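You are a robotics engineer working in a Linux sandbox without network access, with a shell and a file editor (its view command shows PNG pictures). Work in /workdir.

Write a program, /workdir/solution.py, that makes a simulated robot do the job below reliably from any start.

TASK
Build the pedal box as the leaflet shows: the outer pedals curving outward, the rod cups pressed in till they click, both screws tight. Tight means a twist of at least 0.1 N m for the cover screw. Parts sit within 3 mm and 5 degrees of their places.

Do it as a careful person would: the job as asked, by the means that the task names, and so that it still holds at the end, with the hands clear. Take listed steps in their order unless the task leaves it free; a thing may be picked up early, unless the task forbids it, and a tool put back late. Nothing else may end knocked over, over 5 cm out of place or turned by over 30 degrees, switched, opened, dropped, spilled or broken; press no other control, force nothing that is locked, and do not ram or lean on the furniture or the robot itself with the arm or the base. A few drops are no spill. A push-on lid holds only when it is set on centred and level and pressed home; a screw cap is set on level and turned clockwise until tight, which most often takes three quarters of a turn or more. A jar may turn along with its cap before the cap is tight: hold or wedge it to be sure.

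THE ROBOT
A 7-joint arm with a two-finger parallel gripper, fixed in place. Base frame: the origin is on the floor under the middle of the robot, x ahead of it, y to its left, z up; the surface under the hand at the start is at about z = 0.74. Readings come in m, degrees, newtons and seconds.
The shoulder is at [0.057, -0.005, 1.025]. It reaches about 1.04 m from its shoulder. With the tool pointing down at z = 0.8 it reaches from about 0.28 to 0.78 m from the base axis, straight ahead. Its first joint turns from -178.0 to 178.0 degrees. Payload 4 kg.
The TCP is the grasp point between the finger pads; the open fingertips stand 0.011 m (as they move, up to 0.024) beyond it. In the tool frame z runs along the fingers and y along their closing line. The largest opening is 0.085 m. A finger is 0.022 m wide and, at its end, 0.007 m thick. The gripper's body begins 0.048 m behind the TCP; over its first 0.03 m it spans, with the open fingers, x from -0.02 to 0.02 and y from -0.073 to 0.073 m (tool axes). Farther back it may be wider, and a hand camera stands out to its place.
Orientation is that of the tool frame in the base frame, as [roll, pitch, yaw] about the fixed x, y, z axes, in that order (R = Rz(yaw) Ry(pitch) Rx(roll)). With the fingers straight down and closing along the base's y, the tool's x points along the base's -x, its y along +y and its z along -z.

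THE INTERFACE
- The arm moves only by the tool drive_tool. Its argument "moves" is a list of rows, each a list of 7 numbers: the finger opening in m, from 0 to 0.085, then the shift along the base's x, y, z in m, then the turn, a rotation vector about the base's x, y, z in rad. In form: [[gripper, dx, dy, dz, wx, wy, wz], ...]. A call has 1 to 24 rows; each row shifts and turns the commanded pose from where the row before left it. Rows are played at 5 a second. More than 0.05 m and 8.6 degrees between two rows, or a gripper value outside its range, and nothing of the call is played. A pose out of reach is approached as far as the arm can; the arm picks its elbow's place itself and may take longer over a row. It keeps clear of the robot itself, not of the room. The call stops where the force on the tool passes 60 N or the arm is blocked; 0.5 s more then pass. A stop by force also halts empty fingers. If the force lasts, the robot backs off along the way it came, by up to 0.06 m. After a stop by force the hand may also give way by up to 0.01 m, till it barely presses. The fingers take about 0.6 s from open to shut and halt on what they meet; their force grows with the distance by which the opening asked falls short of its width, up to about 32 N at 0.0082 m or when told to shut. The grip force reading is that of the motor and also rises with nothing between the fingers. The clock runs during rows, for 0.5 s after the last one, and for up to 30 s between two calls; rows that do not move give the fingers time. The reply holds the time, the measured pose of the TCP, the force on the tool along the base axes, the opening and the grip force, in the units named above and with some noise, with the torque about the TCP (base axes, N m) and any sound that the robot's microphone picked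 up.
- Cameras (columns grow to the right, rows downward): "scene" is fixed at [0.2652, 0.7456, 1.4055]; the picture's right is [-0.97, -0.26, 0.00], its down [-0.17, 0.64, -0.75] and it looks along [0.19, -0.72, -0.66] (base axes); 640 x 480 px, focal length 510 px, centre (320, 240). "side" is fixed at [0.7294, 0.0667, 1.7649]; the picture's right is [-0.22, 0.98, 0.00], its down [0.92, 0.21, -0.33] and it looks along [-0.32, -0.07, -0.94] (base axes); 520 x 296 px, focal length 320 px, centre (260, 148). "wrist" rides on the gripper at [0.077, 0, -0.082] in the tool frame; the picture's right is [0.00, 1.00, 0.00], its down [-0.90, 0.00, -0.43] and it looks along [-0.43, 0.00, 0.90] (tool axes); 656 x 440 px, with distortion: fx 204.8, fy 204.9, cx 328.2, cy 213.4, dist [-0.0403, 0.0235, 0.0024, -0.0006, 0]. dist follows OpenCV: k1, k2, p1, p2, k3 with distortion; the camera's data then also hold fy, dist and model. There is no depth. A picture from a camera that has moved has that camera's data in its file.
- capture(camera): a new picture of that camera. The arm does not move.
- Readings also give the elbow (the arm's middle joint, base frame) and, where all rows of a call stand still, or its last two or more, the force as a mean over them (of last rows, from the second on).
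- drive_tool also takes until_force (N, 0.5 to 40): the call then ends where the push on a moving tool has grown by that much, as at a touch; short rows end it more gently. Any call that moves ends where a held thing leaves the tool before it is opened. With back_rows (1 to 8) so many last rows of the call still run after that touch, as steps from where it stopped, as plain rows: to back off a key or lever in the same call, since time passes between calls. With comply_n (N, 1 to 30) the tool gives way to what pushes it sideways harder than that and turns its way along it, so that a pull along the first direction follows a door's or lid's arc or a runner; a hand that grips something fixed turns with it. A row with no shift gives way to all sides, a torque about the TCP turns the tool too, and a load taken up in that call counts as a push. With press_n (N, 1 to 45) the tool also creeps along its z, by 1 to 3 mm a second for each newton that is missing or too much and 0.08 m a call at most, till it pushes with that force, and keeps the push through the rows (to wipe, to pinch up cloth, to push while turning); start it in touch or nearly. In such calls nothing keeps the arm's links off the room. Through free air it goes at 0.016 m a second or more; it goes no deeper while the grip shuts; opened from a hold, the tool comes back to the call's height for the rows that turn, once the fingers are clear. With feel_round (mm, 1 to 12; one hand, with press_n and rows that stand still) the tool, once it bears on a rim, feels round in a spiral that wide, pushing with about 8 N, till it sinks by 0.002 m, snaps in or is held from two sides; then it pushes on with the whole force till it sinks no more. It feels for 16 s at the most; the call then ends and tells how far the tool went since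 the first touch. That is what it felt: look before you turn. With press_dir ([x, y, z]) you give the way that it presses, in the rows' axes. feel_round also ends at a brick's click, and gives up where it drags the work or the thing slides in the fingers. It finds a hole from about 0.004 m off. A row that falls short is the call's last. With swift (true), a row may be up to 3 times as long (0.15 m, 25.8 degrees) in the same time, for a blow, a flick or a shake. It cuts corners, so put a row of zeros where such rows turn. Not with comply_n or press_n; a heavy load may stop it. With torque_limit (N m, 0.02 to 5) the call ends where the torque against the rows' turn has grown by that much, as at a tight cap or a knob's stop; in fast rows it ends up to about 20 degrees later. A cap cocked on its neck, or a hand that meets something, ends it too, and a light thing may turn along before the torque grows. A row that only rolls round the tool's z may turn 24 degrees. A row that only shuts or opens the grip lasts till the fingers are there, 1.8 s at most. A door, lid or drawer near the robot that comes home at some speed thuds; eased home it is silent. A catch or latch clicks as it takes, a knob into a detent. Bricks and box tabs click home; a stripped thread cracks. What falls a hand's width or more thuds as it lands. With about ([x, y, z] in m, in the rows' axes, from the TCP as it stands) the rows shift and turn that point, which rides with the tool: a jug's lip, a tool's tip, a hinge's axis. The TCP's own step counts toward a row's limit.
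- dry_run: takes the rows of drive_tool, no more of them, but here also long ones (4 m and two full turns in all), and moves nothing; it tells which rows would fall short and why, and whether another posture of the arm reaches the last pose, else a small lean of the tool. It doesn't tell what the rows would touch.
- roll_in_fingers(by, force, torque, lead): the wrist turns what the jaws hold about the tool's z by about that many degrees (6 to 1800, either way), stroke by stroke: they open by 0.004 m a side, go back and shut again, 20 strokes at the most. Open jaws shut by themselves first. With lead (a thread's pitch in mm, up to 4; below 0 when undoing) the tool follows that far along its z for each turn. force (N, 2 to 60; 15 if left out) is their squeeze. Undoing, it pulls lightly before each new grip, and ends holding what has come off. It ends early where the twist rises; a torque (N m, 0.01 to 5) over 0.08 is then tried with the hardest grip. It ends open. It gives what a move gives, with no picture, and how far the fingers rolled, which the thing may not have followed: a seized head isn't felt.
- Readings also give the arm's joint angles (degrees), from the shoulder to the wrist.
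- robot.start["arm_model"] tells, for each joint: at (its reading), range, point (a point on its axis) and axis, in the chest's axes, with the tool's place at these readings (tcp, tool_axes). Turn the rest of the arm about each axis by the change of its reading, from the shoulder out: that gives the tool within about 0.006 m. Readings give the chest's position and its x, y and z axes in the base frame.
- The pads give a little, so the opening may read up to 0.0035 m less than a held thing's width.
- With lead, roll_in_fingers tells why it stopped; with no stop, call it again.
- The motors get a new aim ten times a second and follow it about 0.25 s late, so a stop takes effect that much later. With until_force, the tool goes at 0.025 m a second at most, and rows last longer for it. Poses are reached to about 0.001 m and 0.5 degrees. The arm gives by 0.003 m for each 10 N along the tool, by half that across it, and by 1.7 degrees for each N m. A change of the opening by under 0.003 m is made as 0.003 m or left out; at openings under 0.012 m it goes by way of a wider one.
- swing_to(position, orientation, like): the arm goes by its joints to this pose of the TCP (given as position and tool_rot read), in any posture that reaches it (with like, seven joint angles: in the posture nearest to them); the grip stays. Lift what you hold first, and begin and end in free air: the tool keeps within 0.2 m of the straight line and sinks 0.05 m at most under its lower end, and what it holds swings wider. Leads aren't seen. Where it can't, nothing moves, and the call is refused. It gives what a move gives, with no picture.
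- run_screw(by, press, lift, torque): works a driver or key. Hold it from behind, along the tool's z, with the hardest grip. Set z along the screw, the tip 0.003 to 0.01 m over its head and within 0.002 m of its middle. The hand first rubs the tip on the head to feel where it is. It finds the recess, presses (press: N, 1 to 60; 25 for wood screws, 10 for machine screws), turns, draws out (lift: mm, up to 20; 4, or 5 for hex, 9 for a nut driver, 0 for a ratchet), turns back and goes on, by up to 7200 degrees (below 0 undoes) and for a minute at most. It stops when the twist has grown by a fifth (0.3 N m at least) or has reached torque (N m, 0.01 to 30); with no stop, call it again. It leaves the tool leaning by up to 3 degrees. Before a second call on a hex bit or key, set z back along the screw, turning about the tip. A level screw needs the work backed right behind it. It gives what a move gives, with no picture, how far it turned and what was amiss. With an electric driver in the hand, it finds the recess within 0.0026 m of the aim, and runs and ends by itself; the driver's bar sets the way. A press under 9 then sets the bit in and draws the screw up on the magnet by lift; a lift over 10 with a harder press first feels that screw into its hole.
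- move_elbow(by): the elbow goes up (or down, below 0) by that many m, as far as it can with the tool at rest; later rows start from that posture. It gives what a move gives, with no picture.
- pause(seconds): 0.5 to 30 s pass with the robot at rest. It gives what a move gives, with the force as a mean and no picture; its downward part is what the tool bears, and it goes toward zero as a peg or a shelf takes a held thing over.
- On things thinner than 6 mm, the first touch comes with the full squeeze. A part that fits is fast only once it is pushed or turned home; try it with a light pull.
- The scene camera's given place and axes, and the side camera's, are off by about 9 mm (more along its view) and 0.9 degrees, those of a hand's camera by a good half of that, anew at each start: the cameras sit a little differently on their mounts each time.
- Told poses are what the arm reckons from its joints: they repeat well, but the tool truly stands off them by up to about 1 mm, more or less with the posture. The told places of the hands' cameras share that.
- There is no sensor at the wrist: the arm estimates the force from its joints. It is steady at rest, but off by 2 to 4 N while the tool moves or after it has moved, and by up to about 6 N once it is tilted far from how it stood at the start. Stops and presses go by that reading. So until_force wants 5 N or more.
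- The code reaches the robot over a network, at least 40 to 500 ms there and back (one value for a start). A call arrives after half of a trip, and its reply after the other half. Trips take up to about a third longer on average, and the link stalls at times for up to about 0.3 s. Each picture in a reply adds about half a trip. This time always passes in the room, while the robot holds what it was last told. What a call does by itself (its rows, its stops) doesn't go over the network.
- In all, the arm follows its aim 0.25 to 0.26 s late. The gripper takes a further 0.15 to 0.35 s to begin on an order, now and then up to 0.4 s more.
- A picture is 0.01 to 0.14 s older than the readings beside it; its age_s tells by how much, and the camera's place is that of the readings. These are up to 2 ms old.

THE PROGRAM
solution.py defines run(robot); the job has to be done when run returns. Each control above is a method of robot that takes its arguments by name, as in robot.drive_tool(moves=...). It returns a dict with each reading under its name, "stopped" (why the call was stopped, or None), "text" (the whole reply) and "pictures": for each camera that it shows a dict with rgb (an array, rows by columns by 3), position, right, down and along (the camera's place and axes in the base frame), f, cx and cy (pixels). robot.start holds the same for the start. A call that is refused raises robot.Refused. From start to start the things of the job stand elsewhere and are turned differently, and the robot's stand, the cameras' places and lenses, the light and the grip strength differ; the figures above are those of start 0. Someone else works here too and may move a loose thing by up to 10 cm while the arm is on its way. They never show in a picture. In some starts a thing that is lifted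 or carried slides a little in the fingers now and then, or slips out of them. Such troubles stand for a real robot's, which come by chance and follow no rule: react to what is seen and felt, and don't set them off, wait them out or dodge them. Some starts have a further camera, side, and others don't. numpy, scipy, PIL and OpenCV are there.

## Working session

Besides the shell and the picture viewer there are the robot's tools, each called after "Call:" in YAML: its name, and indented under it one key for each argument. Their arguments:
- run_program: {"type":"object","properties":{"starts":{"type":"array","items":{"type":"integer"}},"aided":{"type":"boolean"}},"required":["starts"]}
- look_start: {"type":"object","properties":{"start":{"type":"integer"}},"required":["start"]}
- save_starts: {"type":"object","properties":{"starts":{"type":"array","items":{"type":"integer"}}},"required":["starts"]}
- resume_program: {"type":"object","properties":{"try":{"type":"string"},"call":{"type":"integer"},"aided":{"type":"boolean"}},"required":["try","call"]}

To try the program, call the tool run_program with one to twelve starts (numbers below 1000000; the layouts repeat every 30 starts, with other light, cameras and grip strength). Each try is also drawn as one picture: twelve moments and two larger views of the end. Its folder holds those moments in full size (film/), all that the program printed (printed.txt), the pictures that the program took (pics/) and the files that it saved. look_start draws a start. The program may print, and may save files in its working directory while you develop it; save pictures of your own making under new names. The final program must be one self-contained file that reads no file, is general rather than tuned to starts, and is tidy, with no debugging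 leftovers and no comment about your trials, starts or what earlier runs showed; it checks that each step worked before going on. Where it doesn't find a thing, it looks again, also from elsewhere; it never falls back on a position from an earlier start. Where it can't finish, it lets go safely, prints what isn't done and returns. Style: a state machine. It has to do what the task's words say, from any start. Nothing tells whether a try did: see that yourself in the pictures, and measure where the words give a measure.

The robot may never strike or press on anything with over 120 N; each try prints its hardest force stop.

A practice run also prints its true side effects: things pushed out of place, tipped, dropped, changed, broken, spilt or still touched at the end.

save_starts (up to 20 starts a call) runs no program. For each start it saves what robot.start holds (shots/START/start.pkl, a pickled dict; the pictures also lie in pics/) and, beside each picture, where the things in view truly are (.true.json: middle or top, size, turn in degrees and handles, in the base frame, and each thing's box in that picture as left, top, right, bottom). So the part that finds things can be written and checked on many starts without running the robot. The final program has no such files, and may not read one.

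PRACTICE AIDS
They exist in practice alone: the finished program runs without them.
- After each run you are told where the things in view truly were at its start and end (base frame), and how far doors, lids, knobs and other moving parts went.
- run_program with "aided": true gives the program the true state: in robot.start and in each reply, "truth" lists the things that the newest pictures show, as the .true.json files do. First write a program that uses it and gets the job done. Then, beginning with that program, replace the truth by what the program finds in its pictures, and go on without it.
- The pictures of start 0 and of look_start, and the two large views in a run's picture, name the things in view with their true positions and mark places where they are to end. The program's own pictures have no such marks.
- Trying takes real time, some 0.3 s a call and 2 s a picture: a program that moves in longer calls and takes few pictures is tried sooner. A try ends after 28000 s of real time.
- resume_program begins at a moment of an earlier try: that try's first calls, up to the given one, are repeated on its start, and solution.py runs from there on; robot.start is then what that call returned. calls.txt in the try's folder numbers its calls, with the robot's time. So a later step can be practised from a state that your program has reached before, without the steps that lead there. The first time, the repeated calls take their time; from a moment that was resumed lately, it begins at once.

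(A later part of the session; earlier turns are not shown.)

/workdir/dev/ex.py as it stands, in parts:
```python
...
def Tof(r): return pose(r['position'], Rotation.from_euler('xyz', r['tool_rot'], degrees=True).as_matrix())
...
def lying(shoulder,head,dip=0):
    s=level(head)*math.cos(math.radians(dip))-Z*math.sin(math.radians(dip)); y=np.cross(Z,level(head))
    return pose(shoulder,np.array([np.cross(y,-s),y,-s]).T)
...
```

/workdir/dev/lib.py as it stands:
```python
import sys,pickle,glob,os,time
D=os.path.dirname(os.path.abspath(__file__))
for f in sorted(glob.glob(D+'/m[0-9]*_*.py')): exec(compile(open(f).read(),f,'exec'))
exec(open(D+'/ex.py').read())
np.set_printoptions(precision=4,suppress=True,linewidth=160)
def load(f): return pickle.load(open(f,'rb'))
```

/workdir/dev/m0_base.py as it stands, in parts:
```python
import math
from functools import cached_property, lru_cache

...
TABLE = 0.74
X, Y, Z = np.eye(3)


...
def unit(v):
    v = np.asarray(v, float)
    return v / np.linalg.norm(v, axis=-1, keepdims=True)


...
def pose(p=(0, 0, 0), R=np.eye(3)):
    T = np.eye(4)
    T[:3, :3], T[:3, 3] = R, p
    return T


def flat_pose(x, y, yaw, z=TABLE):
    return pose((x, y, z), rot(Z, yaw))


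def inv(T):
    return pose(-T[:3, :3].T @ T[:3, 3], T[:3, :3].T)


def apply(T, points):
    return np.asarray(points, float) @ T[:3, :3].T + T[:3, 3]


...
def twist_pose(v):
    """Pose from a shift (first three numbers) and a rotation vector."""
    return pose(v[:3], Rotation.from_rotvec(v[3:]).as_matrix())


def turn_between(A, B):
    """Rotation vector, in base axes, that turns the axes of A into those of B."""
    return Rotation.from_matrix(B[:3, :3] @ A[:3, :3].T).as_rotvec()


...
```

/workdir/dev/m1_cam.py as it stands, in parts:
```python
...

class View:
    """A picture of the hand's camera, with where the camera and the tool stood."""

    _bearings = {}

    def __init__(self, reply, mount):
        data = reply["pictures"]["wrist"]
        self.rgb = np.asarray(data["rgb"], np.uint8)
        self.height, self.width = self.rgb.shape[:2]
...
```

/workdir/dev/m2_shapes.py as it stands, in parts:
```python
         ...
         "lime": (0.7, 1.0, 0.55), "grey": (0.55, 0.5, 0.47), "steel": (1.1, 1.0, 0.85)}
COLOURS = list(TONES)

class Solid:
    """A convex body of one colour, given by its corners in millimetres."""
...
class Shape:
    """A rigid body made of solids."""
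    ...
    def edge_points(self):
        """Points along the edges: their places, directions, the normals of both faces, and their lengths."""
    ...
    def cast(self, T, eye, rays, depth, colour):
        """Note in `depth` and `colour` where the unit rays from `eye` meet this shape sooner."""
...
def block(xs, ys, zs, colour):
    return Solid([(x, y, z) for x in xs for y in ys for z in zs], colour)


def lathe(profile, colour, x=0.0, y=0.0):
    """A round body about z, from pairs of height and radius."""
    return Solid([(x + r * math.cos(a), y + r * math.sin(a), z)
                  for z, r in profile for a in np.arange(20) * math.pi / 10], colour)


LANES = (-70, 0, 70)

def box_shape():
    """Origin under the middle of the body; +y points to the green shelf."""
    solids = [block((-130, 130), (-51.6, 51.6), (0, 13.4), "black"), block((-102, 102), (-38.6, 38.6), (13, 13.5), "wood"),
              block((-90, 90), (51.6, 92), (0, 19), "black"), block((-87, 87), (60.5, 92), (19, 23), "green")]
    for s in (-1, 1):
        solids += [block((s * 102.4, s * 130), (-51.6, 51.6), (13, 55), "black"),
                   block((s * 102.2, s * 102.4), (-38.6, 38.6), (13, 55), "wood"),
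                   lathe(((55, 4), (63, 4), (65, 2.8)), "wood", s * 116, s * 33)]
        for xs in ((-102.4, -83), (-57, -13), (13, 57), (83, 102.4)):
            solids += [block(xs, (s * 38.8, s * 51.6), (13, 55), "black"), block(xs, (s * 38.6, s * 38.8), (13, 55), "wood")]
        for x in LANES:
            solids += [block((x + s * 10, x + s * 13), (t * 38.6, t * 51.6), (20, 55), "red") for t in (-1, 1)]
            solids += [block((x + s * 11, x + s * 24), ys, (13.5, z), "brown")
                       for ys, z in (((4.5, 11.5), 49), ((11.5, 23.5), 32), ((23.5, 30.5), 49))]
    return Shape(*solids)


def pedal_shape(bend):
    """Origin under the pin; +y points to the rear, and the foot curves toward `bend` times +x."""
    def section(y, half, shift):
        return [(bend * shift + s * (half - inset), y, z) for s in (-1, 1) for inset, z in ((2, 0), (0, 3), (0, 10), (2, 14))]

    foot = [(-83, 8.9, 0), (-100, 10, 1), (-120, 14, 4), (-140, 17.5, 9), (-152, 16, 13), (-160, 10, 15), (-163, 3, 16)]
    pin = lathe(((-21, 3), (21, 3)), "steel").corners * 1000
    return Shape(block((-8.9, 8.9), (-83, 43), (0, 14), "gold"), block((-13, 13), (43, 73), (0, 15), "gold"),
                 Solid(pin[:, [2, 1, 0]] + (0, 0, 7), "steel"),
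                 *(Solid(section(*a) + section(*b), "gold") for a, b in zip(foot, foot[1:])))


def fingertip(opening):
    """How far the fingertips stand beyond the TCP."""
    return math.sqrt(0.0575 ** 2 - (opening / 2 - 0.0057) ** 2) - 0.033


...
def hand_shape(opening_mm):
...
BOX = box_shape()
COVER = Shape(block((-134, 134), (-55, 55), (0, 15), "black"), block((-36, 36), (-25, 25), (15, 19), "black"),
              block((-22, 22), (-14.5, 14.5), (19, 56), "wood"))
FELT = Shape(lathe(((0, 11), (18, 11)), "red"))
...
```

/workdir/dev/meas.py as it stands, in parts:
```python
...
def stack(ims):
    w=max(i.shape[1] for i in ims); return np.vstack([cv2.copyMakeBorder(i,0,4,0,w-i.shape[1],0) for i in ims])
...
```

```bash
cd /workdir/dev; python - <<'EOF'
s=open('m1_cam.py').read()
i=s.index('class View'); 
new='''class Camera:
    """What is known of the hand's camera: its told mount, the error of that, and the table's hue as it sees it."""

    def __init__(self):
        self.mount = None
        self.correction = np.eye(4)
        self.hue = None


class View:
    """A picture of the hand's camera, with where the camera stood and how wide the fingers were."""

    def __init__(self, camera, data, opening):
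        self.camera = camera
        self.opening = opening
        self.rgb = np.asarray(data["rgb"], np.uint8)
        self.size = self.rgb.shape[:2]
        self.focal = np.array([data["f"], data.get("fy", data["f"])], float)
        self.centre = np.array([data["cx"], data["cy"]], float) - 0.5
        self.dist = np.array(data.get("dist", np.zeros(5)), float)
        axes = Rotation.from_matrix(np.array([data["right"], data["down"], data["along"]]).T).as_matrix()
        self.told = pose(data["position"], axes)

    @property
    def T(self):
        return self.told @ self.camera.correction

    @property
    def eye(self):
        return self.T[:3, 3]

    @property
    def tool(self):
        return self.told @ inv(self.camera.mount)

    def project(self, points):
        local = apply(inv(self.T), points)
        depth = np.maximum(local[..., 2], 1e-4)
        x, y = local[..., 0] / depth, local[..., 1] / depth
        k1, k2, p1, p2, k3 = self.dist
        xx, yy = np.minimum(x * x, 3.0), np.minimum(y * y, 3.0)
        xy, r2 = np.clip(x * y, -3.0, 3.0), np.minimum(xx + yy, 4.0)
        radial = 1 + r2 * (k1 + r2 * (k2 + r2 * k3))
        u = x * radial + 2 * p1 * xy + p2 * (r2 + 2 * xx)
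        v = y * radial + p1 * (r2 + 2 * yy) + 2 * p2 * xy
        return np.stack([u, v], axis=-1) * self.focal + self.centre

    def bearings(self, pixels):
        """Unit rays through the pixels, in the camera's axes."""
        K = np.array([[self.focal[0], 0, self.centre[0]], [0, self.focal[1], self.centre[1]], [0, 0, 1]])
        flat = cv2.undistortPointsIter(np.asarray(pixels, float).reshape(-1, 1, 2), K, self.dist, None, None,
                                       (cv2.TERM_CRITERIA_COUNT, 20, 0)).reshape(-1, 2)
        return unit(np.c_[flat, np.ones(len(flat))])

    def outline(self, shape, T):
        """Mask of the pixels that a shape covers."""
        mask = np.zeros(self.size, np.uint8)
        for solid in shape.solids:
            corners = apply(T, solid.corners)
            if apply(inv(self.T), corners)[:, 2].min() > 0.004:
                pixels = np.clip(self.project(corners), -2000, 2000)
                cv2.fillConvexPoly(mask, cv2.convexHull((pixels * 16).round().astype(np.int32)), 1, shift=4)
        return mask

    @cached_property
    def open(self):
        """1 where neither the hand nor the picture's rim is in the way."""
        hand = self.outline(hand_shape(round(self.opening * 1000)), self.tool)
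        hand[[0, -1]] = hand[:, [0, -1]] = 1
        return 1 - cv2.dilate(hand, cv2.getStructuringElement(cv2.MORPH_ELLIPSE, (9, 9)))

    def bench_colours(self):
        """Colours of the pixels that look toward the bench."""
        pixels = self.project(bench_grid(0.006, TABLE)).reshape(-1, 2)
        colours = sample(self.rgb, pixels)[sample(self.open, pixels) > 0].astype(float)
        return colours[(colours.min(axis=1) > 55) & (colours.max(axis=1) < 250)]

    @cached_property
    def table_colour(self):
        colours = self.bench_colours() / self.camera.hue
        levels = colours[np.ptp(colours, axis=1) < 0.06 * colours[:, 1], 1]
        return self.camera.hue * (densest(np.log(levels)[:, None], 0.12)[0] if len(levels) > 20 else 140)

    @property
    def tones(self):
        """The picture in multiples of the table's colour."""
        return self.rgb / self.table_colour.astype(np.float32)


def sample(image, pixels):
    """Values of an image at fractional pixels; zero outside."""
    flat = np.clip(pixels, -9, 9999).reshape(-1, 2).astype(np.float32)
    if not len(flat):
        return np.zeros(pixels.shape[:-1] + image.shape[2:], image.dtype)
    values = cv2.remap(image, np.resize(flat, (-(-len(flat) // 256), 256, 2)), None, cv2.INTER_LINEAR)
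    return values.reshape((-1,) + image.shape[2:])[:len(flat)].reshape(pixels.shape[:-1] + image.shape[2:])


def bench_grid(cell, z):
    """Points over the part of the bench that the arm works on; rows follow x, columns y."""
    xs, ys = (np.arange(low, high, cell) for low, high in BENCH)
    return np.stack(np.meshgrid(xs, ys, [z], indexing="ij"), axis=-1)[:, :, 0]


def densest(logs, width):
    """The most frequent value among rows of logarithms."""
    tries = logs[::max(1, len(logs) // 200)]
    middle = max(tries, key=lambda row: (np.abs(logs - row).max(axis=1) < width).sum())
    return np.exp(logs[np.abs(logs - middle).max(axis=1) < width].mean(axis=0))


def calibrate(camera, views):
    """Find the table's hue, and the mount's error from details that several views share."""
    colours = np.concatenate([view.bench_colours() for view in views])
    camera.hue = densest(np.log(colours / colours[:, 1:2]), 0.02)
    cell, height = 0.001, TABLE + 0.015
    grid, sift, found = bench_grid(cell, height), cv2.SIFT_create(contrastThreshold=0.012), []
    for view in views:
        pixels = view.project(grid)
        sharp = (np.linalg.norm(grid - view.eye, axis=-1) < 0.55) & (sample(view.open, pixels) > 0)
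        marks, traits = sift.detectAndCompute(sample(cv2.cvtColor(view.rgb, cv2.COLOR_RGB2GRAY), pixels),
                                              cv2.erode(sharp.astype(np.uint8), np.ones((11, 11))))
        if len(marks) > 10:
            places = grid[0, 0] + cell * np.array([(m.pt[1] - 0.25, m.pt[0] - 0.25, 0) for m in marks])
            found.append((view.told, places, traits, view.bearings(view.project(places))))
    pairs = [(a[0], b[0], a[3][m.queryIdx], b[3][m.trainIdx]) for a, b in itertools.combinations(found, 2)
             for m, n in cv2.BFMatcher().knnMatch(a[2], b[2], k=2)
             if m.distance < 0.75 * n.distance and np.linalg.norm(a[1][m.queryIdx] - b[1][m.trainIdx]) < 0.04]
    if len(pairs) < 100:
        raise Trouble("too few shared details to check the camera's mount")
    told_a, told_b, ray_a, ray_b = map(np.array, zip(*pairs))

    def misses(error):
        A, B = told_a @ twist_pose(error), told_b @ twist_pose(error)
        a, b = np.einsum("nij,nj->ni", A[:, :3, :3], ray_a), np.einsum("nij,nj->ni", B[:, :3, :3], ray_b)
        base = B[:, :3, 3] - A[:, :3, 3]
        spread = np.sqrt((np.cross(base, a) ** 2 + np.cross(base, b) ** 2).sum(axis=1) + 1e-9)
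        return views[0].focal[0] * (np.cross(a, b) * base).sum(axis=1) / spread

    error = np.zeros(6)
    for scale in (3, 1, 0.3):
        error = optimize.least_squares(misses, error, loss="cauchy", f_scale=scale, x_scale=0.001).x
    camera.correction = twist_pose(error)
    return len(pairs), np.median(np.abs(misses(error))), error
'''
open('m1_cam.py','w').write(s[:i]+new)
s=open('m0_base.py').read()
s=s.replace("import math\n","import itertools\nimport math\n").replace("X, Y, Z = np.eye(3)\n",'''BENCH = ((0.24, 0.94), (-0.44, 0.68))
X, Y, Z = np.eye(3)


class Trouble(Exception):
    """A step did not come out as it should."""
''')
open('m0_base.py','w').write(s)
EOF
cat >> lib.py <<'EOF'
STARTS=(0,1,2,4,9,12,13,14,23,28)
def survey(st,run='020'):
    s,rs=load(f'{D}/../runs/{run}_start{st}/survey.pkl'); cam=Camera()
    V=[View(cam,r['pictures']['wrist'],r['arm']['gripper_width']) for r in rs]
    M=np.array([inv(Tof(r['arm']))@v.told for r,v in zip(rs,V)])
    cam.mount=pose(M[:,:3,3].mean(0),Rotation.from_matrix(M[:,:3,:3]).mean().as_matrix())
    f=f'{D}/../runs/{run}_start{st}/cal.pkl'
    if os.path.exists(f): cam.correction,cam.hue=load(f)
    truth={}
    for r in rs:
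        for t in r['truth']: truth[(t['name'],tuple(t['centre']))]=t
    return s,cam,V,list(truth.values())
def tpose(t):
    T=flat_pose(*t['centre'][:2],t['yaw']); n=t['name']
    if n=='pedal box': return T@pose((0,-.02,0))
    if n.endswith('pedal'): return T@pose(({'sustain':-.0055,'soft':.0055,'sostenuto':0}[n.split()[0]],.05,0))
    if 'driver' in n: return lying(apply(T,[.101,0,.0066]),t['yaw'],3.2)
    return T
EOF
cat > t.py <<'EOF'
from lib import *
for st in STARTS:
    s,cam,V,truth=survey(st); cam.correction=np.eye(4); t=time.time(); n,e,x=calibrate(cam,V)
    print(st,n,round(e,3),np.round(x[:3]*1000,1),np.round(np.degrees(x[3:]),2),cam.hue,round(time.time()-t,1),[int(v.table_colour[1]) for v in V])
    pickle.dump((cam.correction,cam.hue),open(f'../runs/020_start{st}/cal.pkl','wb'))
print(cam.mount)
EOF
python t.py
```

```text
0 655 0.277 [2.  2.4 0.6] [-0.34  0.06  0.23] [0.964  1.     1.0275] 4.6 [102, 93, 113, 119, 119, 119, 96, 107, 114, 109, 115, 109, 107]
1 638 0.24 [ 0.7 -2.5 -1.8] [ 0.27  0.49 -0.01] [1.0357 1.     0.9131] 3.7 [113, 132, 123, 134, 125, 130, 128, 115, 133, 131, 139, 121, 121]
2 601 0.458 [-0.3  1.6  1.5] [-0.02 -0.5  -0.66] [0.9694 1.     1.0035] 3.6 [157, 152, 148, 163, 167, 171, 129, 131, 135, 153, 151, 144, 131]
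4 687 0.415 [-2.1  3.   4.3] [-0.44  0.09 -0.6 ] [0.9382 1.     1.0261] 4.2 [143, 152, 157, 163, 158, 157, 157, 154, 167, 152, 181, 165, 145]
9 627 0.282 [-5.1 -2.1 -5.5] [-0.13 -0.24 -0.03] [0.8931 1.     1.0179] 4.1 [133, 145, 143, 150, 158, 152, 146, 144, 130, 134, 149, 148, 136]
12 590 0.452 [ 2.2 -2.2  4.6] [-0.21 -0.03 -0.28] [1.0139 1.     0.9699] 4.5 [136, 141, 145, 125, 162, 174, 163, 151, 142, 160, 169, 161, 141]
13 617 0.301 [ -3.1   0.2 -10.7] [-0.23  0.38  0.08] [0.9431 1.     1.0312] 3.8 [144, 134, 163, 169, 177, 172, 140, 128, 122, 121, 132, 143, 128]
14 534 0.494 [ 2.  -0.   6.7] [ 0.75  0.11 -0.08] [0.9984 1.     1.0005] 3.9 [122, 110, 131, 136, 132, 130, 116, 134, 106, 131, 132, 146, 118]
23 439 0.325 [-3.7  0.4  2.5] [-0.44  0.39 -0.43] [0.9836 1.     1.0107] 3.5 [135, 153, 159, 164, 147, 152, 128, 119, 125, 160, 140, 142, 132]
28 457 0.314 [-2.9  1.3 -1.4] [-0.46 -0.55 -0.33] [0.9689 1.     0.9738] 3.8 [153, 162, 175, 163, 179, 175, 164, 158, 159, 179, 175, 154, 152]
[[ 0.0007 -0.9026 -0.4305  0.0767]
 [ 1.      0.0009 -0.0002  0.0002]
 [ 0.0005 -0.4305  0.9026 -0.0809]
 [ 0.      0.      0.      1.    ]]
```

```bash
cd /workdir/dev; cat > m3_fit.py <<'EOF'


# ---------------------------------------------------------------- fitting shapes to pictures

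FLAT = (0.02, 0.02, 0.001, 0, 0, 0.3)
FREE = (0.02, 0.02, 0.01, 0.4, 0.4, 0.4)
TONE_TABLE = np.array(list(TONES.values()))


def trace(scene, eye, rays):
    """Distance and colour of what the rays meet first among pairs of shape and pose."""
    depth, colour = np.full(len(rays), np.inf), np.zeros(len(rays), int)
    for shape, T in scene:
        shape.cast(T, eye, rays, depth, colour)
    return depth, colour


class Edges:
    """The borders between colours that a shape should show in a view."""

    def __init__(self, view, shape, T, others):
        self.view = view
        points, along, first, second, length = shape.edge_points
        look = apply(inv(T), view.eye) - points
        front, other = (first * look).sum(axis=1) > 0, (second * look).sum(axis=1) > 0
        keep = (front != other) | (front & ((first * second).sum(axis=1) < 0.5))
        keep[keep] = sample(view.open, view.project(apply(T, points[keep]))) > 0
        points, along, length = points[keep], along[keep] @ T[:3, :3].T, length[keep, 0]
        rays = apply(T, points) - view.eye
        distance = np.linalg.norm(rays, axis=1)
        across = np.cross(rays / distance[:, None], along) + 1e-9
        nudges = np.array([-1.6, -0.15, 0.15, 1.6])[:, None, None] / view.focal[0]
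        depth, colour = (v.reshape(4, -1) for v in trace(
            [(shape, T), *others], view.eye, unit(unit(rays) + nudges * unit(across)).reshape(-1, 3)))
        keep = (colour[0] == colour[1]) & (colour[1] != colour[2]) & (colour[2] == colour[3])
        keep &= depth[1:3].max(axis=0) > distance - 0.0015
        self.points, self.colours = points[keep], colour[1:3, keep]
        self.weight = (length * np.linalg.norm(across, axis=1) * view.focal[0] / distance)[keep]
        world = apply(T, self.points)
        pixels = view.project(world)
        tangent = unit(view.project(world + 1e-4 * along[keep]) - pixels + 1e-12)
        self.normal = tangent[:, ::-1] * (-1, 1)
        self.normal *= np.sign(((view.project(world + 1e-4 * across[keep]) - pixels) * self.normal).sum(axis=1))[:, None]

    def search(self, T, reach):
        """Look up to `reach` pixels across each border for the step between its two colours."""
        pixels = self.view.project(apply(T, self.points))
        offsets = np.arange(-reach - 1, reach + 1.1, 0.5)
        lines = pixels[:, None] + offsets[:, None] * self.normal[:, None]
        tones = sample(self.view.tones, lines)
        change = TONE_TABLE[self.colours[1]] - TONE_TABLE[self.colours[0]]
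        steps = tones[:, 2:] - tones[:, :-2]
        rise = np.einsum("nkc,nc->nk", steps, change / (change ** 2).sum(axis=1, keepdims=True))
        shiny = (self.colours == COLOURS.index("steel")).any(axis=0)
        rise[shiny] = np.linalg.norm(steps[shiny], axis=2)
        rise *= sample(self.view.open, lines[:, 1:-1])
        peaks = (rise[:, 1:-1] >= rise[:, :-2]) & (rise[:, 1:-1] > rise[:, 2:])
        best = np.argmax(peaks * rise[:, 1:-1] * np.exp(-(offsets[2:-2] / (reach + 1)) ** 2), axis=1)
        rows = np.arange(len(best))
        a, b, c = (rise[rows, best + k] for k in range(3))
        self.found = peaks[rows, best] & (b > 0.07)
        offset = offsets[best + 2] + 0.25 * (c - a) / np.maximum(2 * b - a - c, 1e-6) * self.found
        self.target = (pixels * self.normal).sum(axis=1) + offset

    def misses(self, world):
        return (self.view.project(world) * self.normal).sum(axis=-1) - self.target


def fit(views, shape, T, slack=FLAT, others=(), axes=np.eye(3), reaches=(6, 3, 2)):
    """Move a shape till its borders lie on those in the pictures. `slack` tells how far it may be off along and
    about `axes`. Gives the pose and the share of the borders that were found there, or 0 if too few are in view."""
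    basis = np.kron(np.eye(2), axes) * slack
    start, middle, state = T, apply(T, shape.middle), np.zeros(6)
    for reach in reaches:
        borders = [edges for view in views if len((edges := Edges(view, shape, T, others)).points)]
        weight = np.concatenate([edges.weight for edges in borders] + [[]])
        if weight.sum() < 12:
            return T, 0.0
        for _ in range(2):
            misses, slopes = [], []
            for edges in borders:
                edges.search(T, reach)
                world = apply(T, edges.points)
                miss = edges.misses(world + 1e-5 * np.eye(4)[:, None, 1:])
                gradient = (miss[1:] - miss[0]).T / 1e-5
                misses.append(miss[0])
                slopes.append(np.c_[gradient, np.cross(world - middle, gradient)] @ basis)
            found = np.concatenate([edges.found for edges in borders])
            misses, slopes, step = np.concatenate(misses), np.concatenate(slopes), np.zeros(6)
            for scale in np.geomspace(reach / 2, reach / 6, 6):
                trust = found * weight / (1 + ((misses + slopes @ step) / scale) ** 2)
                step = -np.linalg.solve(slopes.T * trust @ slopes + np.eye(6), slopes.T * trust @ misses + state)
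            state = state + step
            T = pose(middle) @ twist_pose(basis @ state) @ pose(-middle) @ start
    return T, float(weight[found & (np.abs(misses + slopes @ step) < 1)].sum() / weight.sum())
EOF
cat >> lib.py <<'EOF'
SH={'pedal box':BOX_,'pedal box cover':COVER,'felt buffer':FELT,'sustain pedal':pedal_shape(1),'soft pedal':pedal_shape(-1),'sostenuto pedal':pedal_shape(0),'cross screwdriver':DRIVER}
def draw(v,scene,k=3,crop=True,pad=12):
    im=cv2.resize(v.rgb[:,:,::-1],None,fx=k,fy=k,interpolation=cv2.INTER_CUBIC); P=[]
    for i,(sh,T) in enumerate(scene):
        e=Edges(v,sh,T,scene[:i]+scene[i+1:])
        if not len(e.points): continue
        e.search(T,2); px=v.project(apply(T,e.points)); m=e.misses(apply(T,e.points))
        if i==0: P=px
        for p,f,d in zip(px,e.found,m): cv2.circle(im,tuple(((p+.5)*k-.5).round().astype(int).tolist()),1 if k>3 else 0,(0,255,0) if f and abs(d)<1 else (255,0,255),-1)
    if crop and len(P):
        a=np.maximum(0,(P.min(0)-pad)*k).astype(int); b=((P.max(0)+pad)*k).astype(int); im=im[a[1]:b[1],a[0]:b[0]]
    return im
def sheet(ims,w=1500,name='a'):
    rows=[[]]
    for im in ims:
        if rows[-1] and sum(i.shape[1]+2 for i in rows[-1])+im.shape[1]>w: rows.append([])
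        rows[-1].append(im[:,:w])
    out=[]
    for r in rows:
        h=max(i.shape[0] for i in r); r=np.hstack([cv2.copyMakeBorder(i,0,h-i.shape[0]+2,0,2,0) for i in r]); out.append(cv2.copyMakeBorder(r,0,0,0,max(0,w+4-r.shape[1]),0)[:,:w+4])
    cv2.imwrite(f'{D}/../tmp/{name}.png',np.vstack(out))
def diff(T,T0): return np.round((T[:3,3]-T0[:3,3])*1000,1),np.round(np.degrees(turn_between(T0,T)),1)
EOF
sed -i 's/^BOX=flat_pose.*//' ex.py; sed -i 's/BOX_/BOX/' lib.py
cat > t.py <<'EOF'
from lib import *
for st in STARTS:
    s,cam,V,truth=survey(st)
    scene={t['name']:(SH[t['name']],tpose(t)) for t in truth if t['name'] in SH}
    for n in ('pedal box','pedal box cover'):
        sh,T0=scene[n]; t=time.time()
        T,sup=fit(V,sh,T0,(.02,.02,.01,0,0,.3),[x for k,x in scene.items() if k!=n])
        print(st,n,*diff(T,T0),round(sup,2),round(time.time()-t,1),end=' | ')
        scene[n]=(sh,T)
    print()
    if st==1:
        im=draw(V[3],list(scene.values()),2,False); h=V[3].open; im[cv2.resize(cv2.Canny(h*255,1,1),None,fx=2,fy=2)>0]=255
        sheet([im])
EOF
python t.py
```

```text
0 pedal box [ 0.  -0.3  1.2] [ 0.   0.  -0.2] 0.54 0.7 | 0 pedal box cover [ 0.4  0.  -0.3] [0.  0.  0.3] 0.78 0.3 | 
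1 pedal box [0.  0.5 1.7] [ 0.   0.  -0.1] 0.53 0.7 | 1 pedal box cover [-0.1  0.5 -0.1] [ 0.  0. -0.] 0.74 0.3 | 
2 pedal box [ 0.9  0.1 -1.9] [0.  0.  0.1] 0.53 0.7 | 2 pedal box cover [ 1.4 -0.4 -3.5] [ 0.   0.  -0.6] 0.7 0.3 | 
4 pedal box [-0.2 -0.3  1.5] [0.  0.  0.3] 0.62 0.7 | 4 pedal box cover [-0.3 -0.2 -0.4] [0.  0.  0.4] 0.78 0.3 | 
9 pedal box [ 0.5 -1.2  1.3] [ 0.   0.  -0.5] 0.56 0.7 | 9 pedal box cover [ 0.9 -0.6 -0.4] [ 0.   0.  -0.6] 0.77 0.3 | 
12 pedal box [0.5 1.4 1.1] [ 0.   0.  -0.5] 0.59 0.7 | 12 pedal box cover [ 0.8  1.3 -0.9] [0.  0.  0.1] 0.84 0.3 | 
13 pedal box [-0.4 -0.4  0.9] [ 0.   0.  -0.5] 0.53 0.6 | 13 pedal box cover [-0.4 -0.6 -0.6] [ 0.   0.  -0.4] 0.81 0.3 | 
14 pedal box [ 0.3 -1.6  1.2] [ 0.   0.  -0.2] 0.46 0.7 | 14 pedal box cover [ 0.1 -0.6 -0.7] [ 0.  0. -0.] 0.69 0.3 | 
23 pedal box [0.4 0.7 1.1] [ 0.   0.  -0.4] 0.51 0.7 | 23 pedal box cover [-0.   0.1 -0.7] [0.  0.  0.5] 0.76 0.3 | 
28 pedal box [ 0.  -0.2 -0. ] [0.  0.  0.4] 0.48 0.7 | 28 pedal box cover [-0.1  0.2 -0.8] [0.  0.  0.2] 0.8 0.2 | 
```

View /workdir/tmp/a.png

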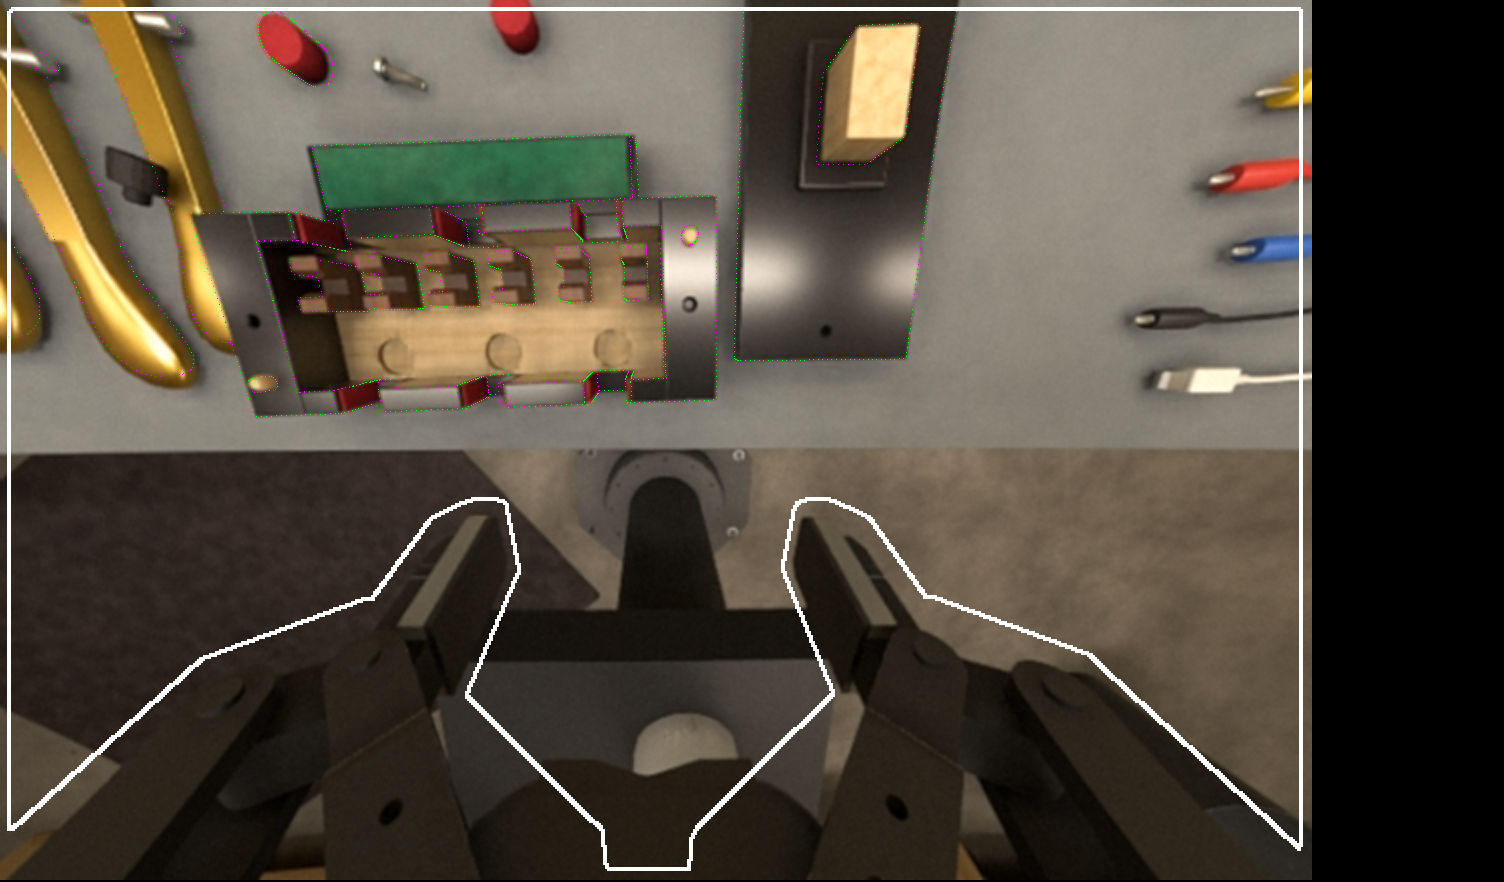

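```bash
cd /workdir/dev; sed -i 's/        hand\[\[0, -1\]\] = hand\[:, \[0, -1\]\] = 1/        hand[0] = hand[-self.size[0] \/\/ 7:] = hand[:, [0, -1]] = 1/' m1_cam.py
cat > dims.py <<'EOF'
from lib import *
from collections import defaultdict
name=sys.argv[1]; acc=defaultdict(list); tones=defaultdict(list)
sh=SH[name]
ids=[]
for si,so in enumerate(sh.solids):
    for a,b,*_ in so.edges:
        n=math.ceil(np.linalg.norm(b-a)/min(0.003,sh.radius/12)); ids+=[(si,tuple((a*1000).round(1)),tuple((b*1000).round(1)))]*n
from scipy.spatial import cKDTree
tree=cKDTree(sh.edge_points[0])
for st in STARTS:
    if st==2: continue
    s,cam,V,truth=survey(st)
    scene={t['name']:(SH[t['name']],tpose(t)) for t in truth if t['name'] in SH}
    if name not in scene: continue
    oth=[x for k,x in scene.items() if k!=name]
    T,sup=fit(V,sh,scene[name][1],(.02,.02,.0001,0,0,.3),oth)
    for v in V:
        if np.linalg.norm(v.eye-T[:3,3])>.45: continue
        e=Edges(v,sh,T,oth)
        if not len(e.points): continue
        e.search(T,3); W=apply(T,e.points); m=e.misses(W); g=np.stack([(e.misses(W+1e-5*T[:3,k])-m)/1e-2 for k in range(3)],1)
        for i,mm,gg,f,c in zip(tree.query(e.points)[1],m,g,e.found,e.colours.T):
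            si,a,b=ids[i]; a=np.array(a); b=np.array(b); d=unit(b-a); ax=np.abs(d).argmax()
            if np.abs(d).max()>.999:
                mid=(a+b)/2; sg=np.ones(3)
                if 'box' in name or 'sost' in name:
                    if mid[0]<0: sg[0]=-1
                key=('xyz'[ax],tuple('-' if k==ax else float((mid*sg)[k]) for k in range(3)),'/'.join(sorted(COLOURS[x] for x in c)))
                acc[key].append((*(gg*sg),mm,f))
        px=v.project(W)
        for k,sg in ((0,-1),(1,1)):
            for c,t in zip(e.colours[k],sample(v.tones,px+sg*2*e.normal)): tones[COLOURS[c]].append(t)
for key,r in sorted(acc.items(),key=lambda kv:-len(kv[1]))[:int(sys.argv[2])]:
    r=np.array(r); fr=r[:,4].mean(); r=r[r[:,4]>0]; x=np.zeros(3)
    for _ in range(10):
        w=1/(1+((r[:,3]+r[:,:3]@x)/.6)**2); x=-np.linalg.solve(r[:,:3].T*w@r[:,:3]+3*np.eye(3),r[:,:3].T*w@r[:,3])
    print(key,len(r),round(fr,2),np.round(x,1),round(np.median(np.abs(r[:,3]+r[:,:3]@x)),2))
for c,t in tones.items(): print(c,len(t),np.percentile(t,[20,50,80],axis=0).round(2).tolist())
EOF
python dims.py "pedal box" 50; python dims.py "pedal box cover" 16; python dims.py "sostenuto pedal" 10
```

```text
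('y', (102.4, '-', 55.0), 'black/wood') 2925 0.58 [0.1 0.  0.5] 0.6
('x', ('-', -38.8, 55.0), 'black/wood') 3526 0.79 [ 0.   0.  -0.1] 0.45
('x', ('-', 38.8, 55.0), 'black/wood') 2004 0.55 [0.  0.4 0.2] 0.66
('x', ('-', -51.6, 0.0), 'black/table') 1863 0.83 [-0.  -0.1  1. ] 0.28
('x', ('-', 92.0, 23.0), 'green/table') 2127 0.99 [-0.   0.   0.5] 0.25
('y', (130.0, '-', 55.0), 'black/table') 1703 0.84 [-0.2  0.  -0.7] 0.22
('y', (13.0, '-', 55.0), 'black/red') 1828 0.91 [-0.8  0.  -2.2] 0.46
('y', (83.0, '-', 55.0), 'black/red') 1733 0.9 [-0.7  0.  -2.1] 0.53
('y', (57.0, '-', 55.0), 'black/red') 1685 0.91 [ 0.7  0.  -2.3] 0.47
('x', ('-', 92.0, 19.0), 'black/green') 1624 0.96 [-0.  -1.2  1.8] 0.42
('y', (102.2, '-', 55.0), 'black/wood') 816 0.53 [0.7 0.  0.2] 0.52
('x', ('-', -51.6, 55.0), 'black/table') 1414 0.91 [ 0.  -0.2 -1. ] 0.29
('x', ('-', 60.5, 23.0), 'black/green') 1142 0.83 [-0.  -0.3  2.7] 0.33
('x', ('-', -38.6, 55.0), 'black/wood') 999 0.73 [ 0.  -0.4 -0. ] 0.37
('x', ('-', 38.6, 55.0), 'black/wood') 600 0.48 [ 0.   1.  -0.1] 0.44
('y', (130.0, '-', 0.0), 'black/table') 1024 0.88 [-0.2 -0.   1.3] 0.29
('z', (83.0, 38.6, '-'), 'red/wood') 689 0.61 [ 0.1 -0.   0. ] 0.55
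('z', (13.0, 38.6, '-'), 'red/wood') 789 0.72 [ 0.3  0.  -0. ] 0.41
('z', (13.0, -38.6, '-'), 'red/wood') 817 0.75 [-0.   0.1 -0. ] 0.33
('z', (83.0, -38.6, '-'), 'red/wood') 624 0.6 [-0.1  0.2 -0. ] 0.41
('z', (130.0, 51.6, '-'), 'black/table') 969 0.98 [-0.2 -0.1 -0. ] 0.23
('z', (130.0, -51.6, '-'), 'black/table') 940 0.96 [-0.4  0.  -0. ] 0.19
('x', ('-', 4.5, 13.5), 'brown/wood') 954 0.99 [ 0.  -0.1  1.1] 0.26
('z', (83.0, 38.8, '-'), 'red/wood') 578 0.61 [ 0.  -0.2  0. ] 0.56
('x', ('-', 92.0, 0.0), 'black/table') 898 0.97 [0.  0.1 1.1] 0.24
('z', (13.0, 38.8, '-'), 'red/wood') 677 0.73 [ 0.2 -0.2 -0. ] 0.37
('z', (57.0, -38.6, '-'), 'red/wood') 707 0.77 [ 0.1 -0.  -0. ] 0.27
('z', (83.0, -38.8, '-'), 'red/wood') 532 0.59 [-0.1  0.4 -0. ] 0.4
('z', (13.0, -38.8, '-'), 'red/wood') 688 0.77 [-0.   0.3 -0. ] 0.33
('x', ('-', 30.5, 49.0), 'brown/wood') 211 0.24 [-0.  -0.6 -1.6] 1.73
('z', (83.0, -51.6, '-'), 'black/red') 725 0.83 [-0.5  0.1 -0. ] 0.77
('z', (57.0, 38.6, '-'), 'red/wood') 575 0.67 [-0.1 -0.   0. ] 0.32
('z', (57.0, -51.6, '-'), 'black/red') 664 0.83 [ 0.5  0.2 -0. ] 0.68
('x', ('-', 51.6, 55.0), 'black/table') 756 0.95 [-0.   0.4 -1.3] 0.26
('z', (83.0, 51.6, '-'), 'black/red') 666 0.85 [-0.1  0.2 -0. ] 0.43
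('x', ('-', -38.6, 13.5), 'black/wood') 737 0.94 [-0.   0.6  1.8] 0.42
('z', (57.0, 38.8, '-'), 'red/wood') 535 0.69 [-0.1 -0.2  0. ] 0.3
('x', ('-', 60.5, 19.0), 'black/green') 702 0.9 [0. 1. 2.] 0.5
('z', (13.0, -51.6, '-'), 'black/red') 634 0.83 [-0.4 -0.  -0. ] 0.64
('x', ('-', 51.6, 55.0), 'black/green') 726 0.96 [ 0.   0.2 -1. ] 0.28
('z', (57.0, -38.8, '-'), 'red/wood') 554 0.76 [0.1 0.1 0. ] 0.31
('z', (13.0, 51.6, '-'), 'black/red') 669 0.92 [-0.3  0.2  0. ] 0.51
('z', (57.0, 51.6, '-'), 'black/red') 624 0.87 [0.2 0.  0. ] 0.53
('z', (11.0, 4.5, '-'), 'brown/wood') 692 1.0 [-0.6 -0.2  0. ] 0.22
('z', (46.0, 4.5, '-'), 'brown/wood') 671 0.99 [ 0.2 -0.2 -0. ] 0.22
('x', ('-', 38.6, 13.5), 'black/wood') 566 0.84 [-0.   0.2  0.2] 0.44
('x', ('-', 4.5, 49.0), 'brown/wood') 522 0.8 [-0.  -0.5 -1. ] 0.29
('z', (81.0, 4.5, '-'), 'brown/wood') 614 0.97 [-0.4 -0.4 -0. ] 0.25
('z', (24.0, 4.5, '-'), 'brown/wood') 593 0.99 [-0.2 -0.2  0. ] 0.23
('z', (94.0, 4.5, '-'), 'brown/wood') 329 0.59 [ 0. -0. -0.] 0.3
black 57008 [[0.28, 0.25, 0.22], [0.38, 0.34, 0.31], [0.58, 0.54, 0.52]]
wood 52995 [[0.29, 0.22, 0.15], [0.72, 0.58, 0.43], [1.16, 0.97, 0.74]]
table 17121 [[0.58, 0.58, 0.58], [0.77, 0.77, 0.77], [0.94, 0.95, 0.96]]
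green 8600 [[0.3, 0.45, 0.39], [0.38, 0.69, 0.53], [0.46, 0.8, 0.62]]
red 31763 [[0.38, 0.11, 0.1], [0.53, 0.21, 0.19], [0.77, 0.41, 0.38]]
brown 18413 [[0.39, 0.26, 0.15], [0.6, 0.43, 0.29], [0.91, 0.67, 0.52]]
gold 365 [[0.73, 0.58, 0.28], [0.96, 0.79, 0.44], [1.33, 1.08, 0.68]]
steel 3 [[1.05, 1.01, 0.97], [1.37, 1.31, 1.24], [1.44, 1.36, 1.27]]
('x', ('-', -55.0, 15.0), 'black/table') 2604 0.93 [-0.   0.  -0.2] 0.21
('x', ('-', 55.0, 0.0), 'black/table') 2295 0.95 [ 0.  -0.4 -0.5] 0.21
('y', (134.0, '-', 15.0), 'black/table') 2181 0.92 [-0.  -0.  -0.1] 0.16
('x', ('-', 55.0, 15.0), 'black/table') 1253 0.71 [-0.  -0.   0.2] 0.24
('x', ('-', -55.0, 0.0), 'black/table') 855 0.99 [-0.  -0.   0.1] 0.18
('z', (22.0, 14.5, '-'), 'black/wood') 552 0.82 [-0.3 -0.9  0. ] 0.3
('y', (134.0, '-', 0.0), 'black/table') 581 0.97 [0.6 0.  1.6] 0.26
('z', (22.0, -14.5, '-'), 'black/wood') 461 0.88 [-0.5  0.6  0. ] 0.35
('y', (22.0, '-', 56.0), 'black/wood') 521 1.0 [-0.2  0.  -0.8] 0.25
('x', ('-', 14.5, 19.0), 'black/wood') 379 0.77 [-0.  -1.4  3.2] 0.24
('y', (22.0, '-', 19.0), 'black/wood') 316 0.71 [-0.9  0.   2.5] 0.46
('x', ('-', -14.5, 56.0), 'black/wood') 364 1.0 [ 0.   0.7 -0.4] 0.28
('x', ('-', 14.5, 56.0), 'black/wood') 207 0.89 [ 0.  -0.4 -1.1] 0.33
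('x', ('-', -14.5, 19.0), 'black/wood') 205 0.92 [-0.   1.5  1.4] 0.34
('z', (134.0, 55.0, '-'), 'black/table') 215 0.98 [-0.2 -0.4  0. ] 0.19
('z', (134.0, -55.0, '-'), 'black/table') 81 0.95 [-0.1  0.4 -0. ] 0.18
table 11167 [[0.69, 0.69, 0.7], [0.83, 0.83, 0.84], [0.94, 0.94, 0.95]]
black 14609 [[0.26, 0.24, 0.23], [0.35, 0.32, 0.3], [0.56, 0.54, 0.53]]
wood 3561 [[0.53, 0.44, 0.31], [0.95, 0.79, 0.57], [1.67, 1.46, 1.14]]
red 1 [[0.6, 0.38, 0.39], [0.6, 0.38, 0.39], [0.6, 0.38, 0.39]]
('y', (8.9, '-', 14.0), 'gold/table') 1867 0.88 [ 0.7  0.  -1.3] 0.45
('y', (8.9, '-', 0.0), 'gold/table') 1984 0.98 [-0.  -0.   0.4] 0.3
('y', (13.0, '-', 0.0), 'gold/table') 501 1.0 [0.4 0.  0.4] 0.32
('y', (13.0, '-', 15.0), 'gold/table') 437 0.91 [ 0.5  0.  -1.7] 0.39
('x', ('-', 73.0, 15.0), 'gold/table') 270 0.96 [ 0.   0.3 -1.7] 0.38
('z', (13.0, 73.0, '-'), 'gold/table') 228 0.98 [0.3 0.3 0. ] 0.33
('z', (13.0, 43.0, '-'), 'gold/table') 193 0.97 [ 0.3 -0.4 -0. ] 0.42
('x', ('-', 73.0, 0.0), 'gold/table') 154 1.0 [-0.   0.2  0.5] 0.39
('z', (10.0, -160.0, '-'), 'gold/table') 69 0.45 [ 0. -0. -0.] 0.83
('y', (8.9, '-', 14.0), 'gold/steel') 117 1.0 [-0.6 -0.  -0.6] 0.31
table 12065 [[0.7, 0.65, 0.57], [0.84, 0.79, 0.75], [0.98, 0.94, 0.91]]
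gold 10499 [[0.71, 0.54, 0.23], [1.27, 1.0, 0.47], [1.63, 1.43, 0.87]]
steel 2002 [[0.87, 0.82, 0.73], [1.14, 1.08, 0.97], [1.47, 1.41, 1.33]]
```

```bash
cd /workdir/dev; python - <<'EOF'
s=open('m2_shapes.py').read()
a=s.index('def box_shape'); b=s.index('def fingertip')
s=s[:a]+'''def box_shape():
    """Origin under the middle of the body; +y points to the green shelf."""
    top = 54.4
    solids = [block((-129.8, 129.8), (-51.7, 51.7), (1, 14.4), "black"), block((-102, 102), (-38.6, 38.6), (14, 14.5), "wood"),
              block((-90, 90), (51.7, 92), (1, 21), "black"), block((-87, 87), (60.8, 91.6), (21, 23.8), "green")]
    for s in (-1, 1):
        solids += [block((s * 102.8, s * 129.8), (-51.7, 51.7), (14, top), "black"),
                   block((s * 102.6, s * 102.8), (-38.8, 38.8), (14, top), "wood"),
                   lathe(((top, 4), (63, 4), (65, 2.8)), "wood", s * 116, s * 33)]
        for xs in ((-102.8, -82.6), (-57.4, -12.6), (12.6, 57.4), (82.6, 102.8)):
            solids += [block(xs, (s * 39, s * 51.7), (14, top), "black"), block(xs, (s * 38.8, s * 39), (14, top), "wood")]
        for x in LANES:
            solids += [block((x + s * 10, x + s * 12.6), (t * 38.8, t * 51.7), (20, 53), "red") for t in (-1, 1)]
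            solids += [block((x + s * 10.6, x + s * 23.9), ys, (14.5, z), "brown")
                       for ys, z in (((4.2, 11.5), 48), ((11.5, 23.5), 32), ((23.5, 30.5), 48))]
    return Shape(*solids)


def pedal_shape(bend):
    """Origin under the pin; +y points to the rear, and the foot curves toward `bend` times +x."""
    def section(y, half, shift):
        return [(bend * shift + s * (half - inset), y, z) for s in (-1, 1) for inset, z in ((2, 0), (0, 3), (0, 9), (3, 13))]

    foot = [(-83, 8.9, 0), (-100, 10, 1), (-120, 14, 4), (-140, 17.5, 9), (-152, 16, 13), (-160, 10, 15), (-163, 3, 16)]
    pin = lathe(((-21, 3), (21, 3)), "steel").corners * 1000
    return Shape(block((-9.1, 9.1), (-83, 42.7), (0.5, 13.2), "gold"), block((-13.3, 13.3), (42.7, 73.2), (0.5, 13.5), "gold"),
                 Solid(pin[:, [2, 1, 0]] + (0, 0, 7), "steel"),
                 *(Solid(section(*a) + section(*b), "gold") for a, b in zip(foot, foot[1:])))


'''+s[b:]
s=s.replace('''block((-134, 134), (-55, 55), (0, 15), "black"), block((-36, 36), (-25, 25), (15, 19), "black"),
              block((-22, 22), (-14.5, 14.5), (19, 56), "wood"))''','''block((-134, 134), (-55, 55), (0.3, 14.9), "black"), block((-36, 36), (-25, 25), (14.9, 21), "black"),
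              block((-21.6, 21.6), (-13.8, 13.8), (21, 55.3), "wood"))''')
a=s.index('TONES = '); b=s.index('COLOURS =')
s=s[:a]+'''TONES = {"table": (0.85, 0.85, 0.85), "black": (0.35, 0.32, 0.3), "red": (0.8, 0.2, 0.2), "gold": (1.2, 0.92, 0.35),
         "wood": (1.0, 0.82, 0.55), "brown": (0.6, 0.42, 0.3), "green": (0.38, 0.72, 0.55),
         "lime": (0.6, 0.95, 0.55), "grey": (0.45, 0.42, 0.4), "steel": (1.15, 1.08, 0.97)}
'''+s[b:]
open('m2_shapes.py','w').write(s)
EOF
cat >> lib.py <<'EOF'
def cam21():
    x,Mt=load(f'{D}/../runs/004_start21/he.pkl'); cam=Camera(); cam.correction=twist_pose(x); cam.mount=Mt; cam.hue=np.array([.865,1,1.105]); return cam
def vload(f,cam):
    r=load(f'{D}/../runs/{f}.pkl'); return View(cam,r['pictures']['wrist'],r['arm']['gripper_width'])
EOF
cat > t.py <<'EOF'
from lib import *
cam=cam21(); V=[vload(f'004_start21/ped{i}',cam) for i in range(6)]
sc=[(pedal_shape(0),tpose(dict(name='sostenuto pedal',centre=[.491,.302],yaw=-90))),(pedal_shape(1),tpose(dict(name='sustain pedal',centre=[.469,.361],yaw=-90))),(pedal_shape(-1),tpose(dict(name='soft pedal',centre=[.481,.442],yaw=-85)))]
for i,(sh,T0) in enumerate(sc):
    T,s=fit(V,sh,T0,FLAT); print(diff(T,T0),s); sc[i]=(sh,T)
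sheet([draw(V[i],sc,4,False)[200:1100,700:2100] for i in (0,3)])
EOF
python t.py
```

```text
Traceback (most recent call last):
  File "/workdir/dev/t.py", line 2, in <module>
    cam=cam21(); V=[vload(f'004_start21/ped{i}',cam) for i in range(6)]
                    ~~~~~^^^^^^^^^^^^^^^^^^^^^^^^^^^
  File "/workdir/dev/lib.py", line 50, in vload
    r=load(f'{D}/../runs/{f}.pkl'); return View(cam,r['pictures']['wrist'],r['arm']['gripper_width'])
  File "/workdir/dev/lib.py", line 6, in load
    def load(f): return pickle.load(open(f,'rb'))
                                    ~~~~^^^^^^^^
FileNotFoundError: [Errno 2] No such file or directory: '/workdir/dev/../runs/004_start21/ped1.pkl'
```

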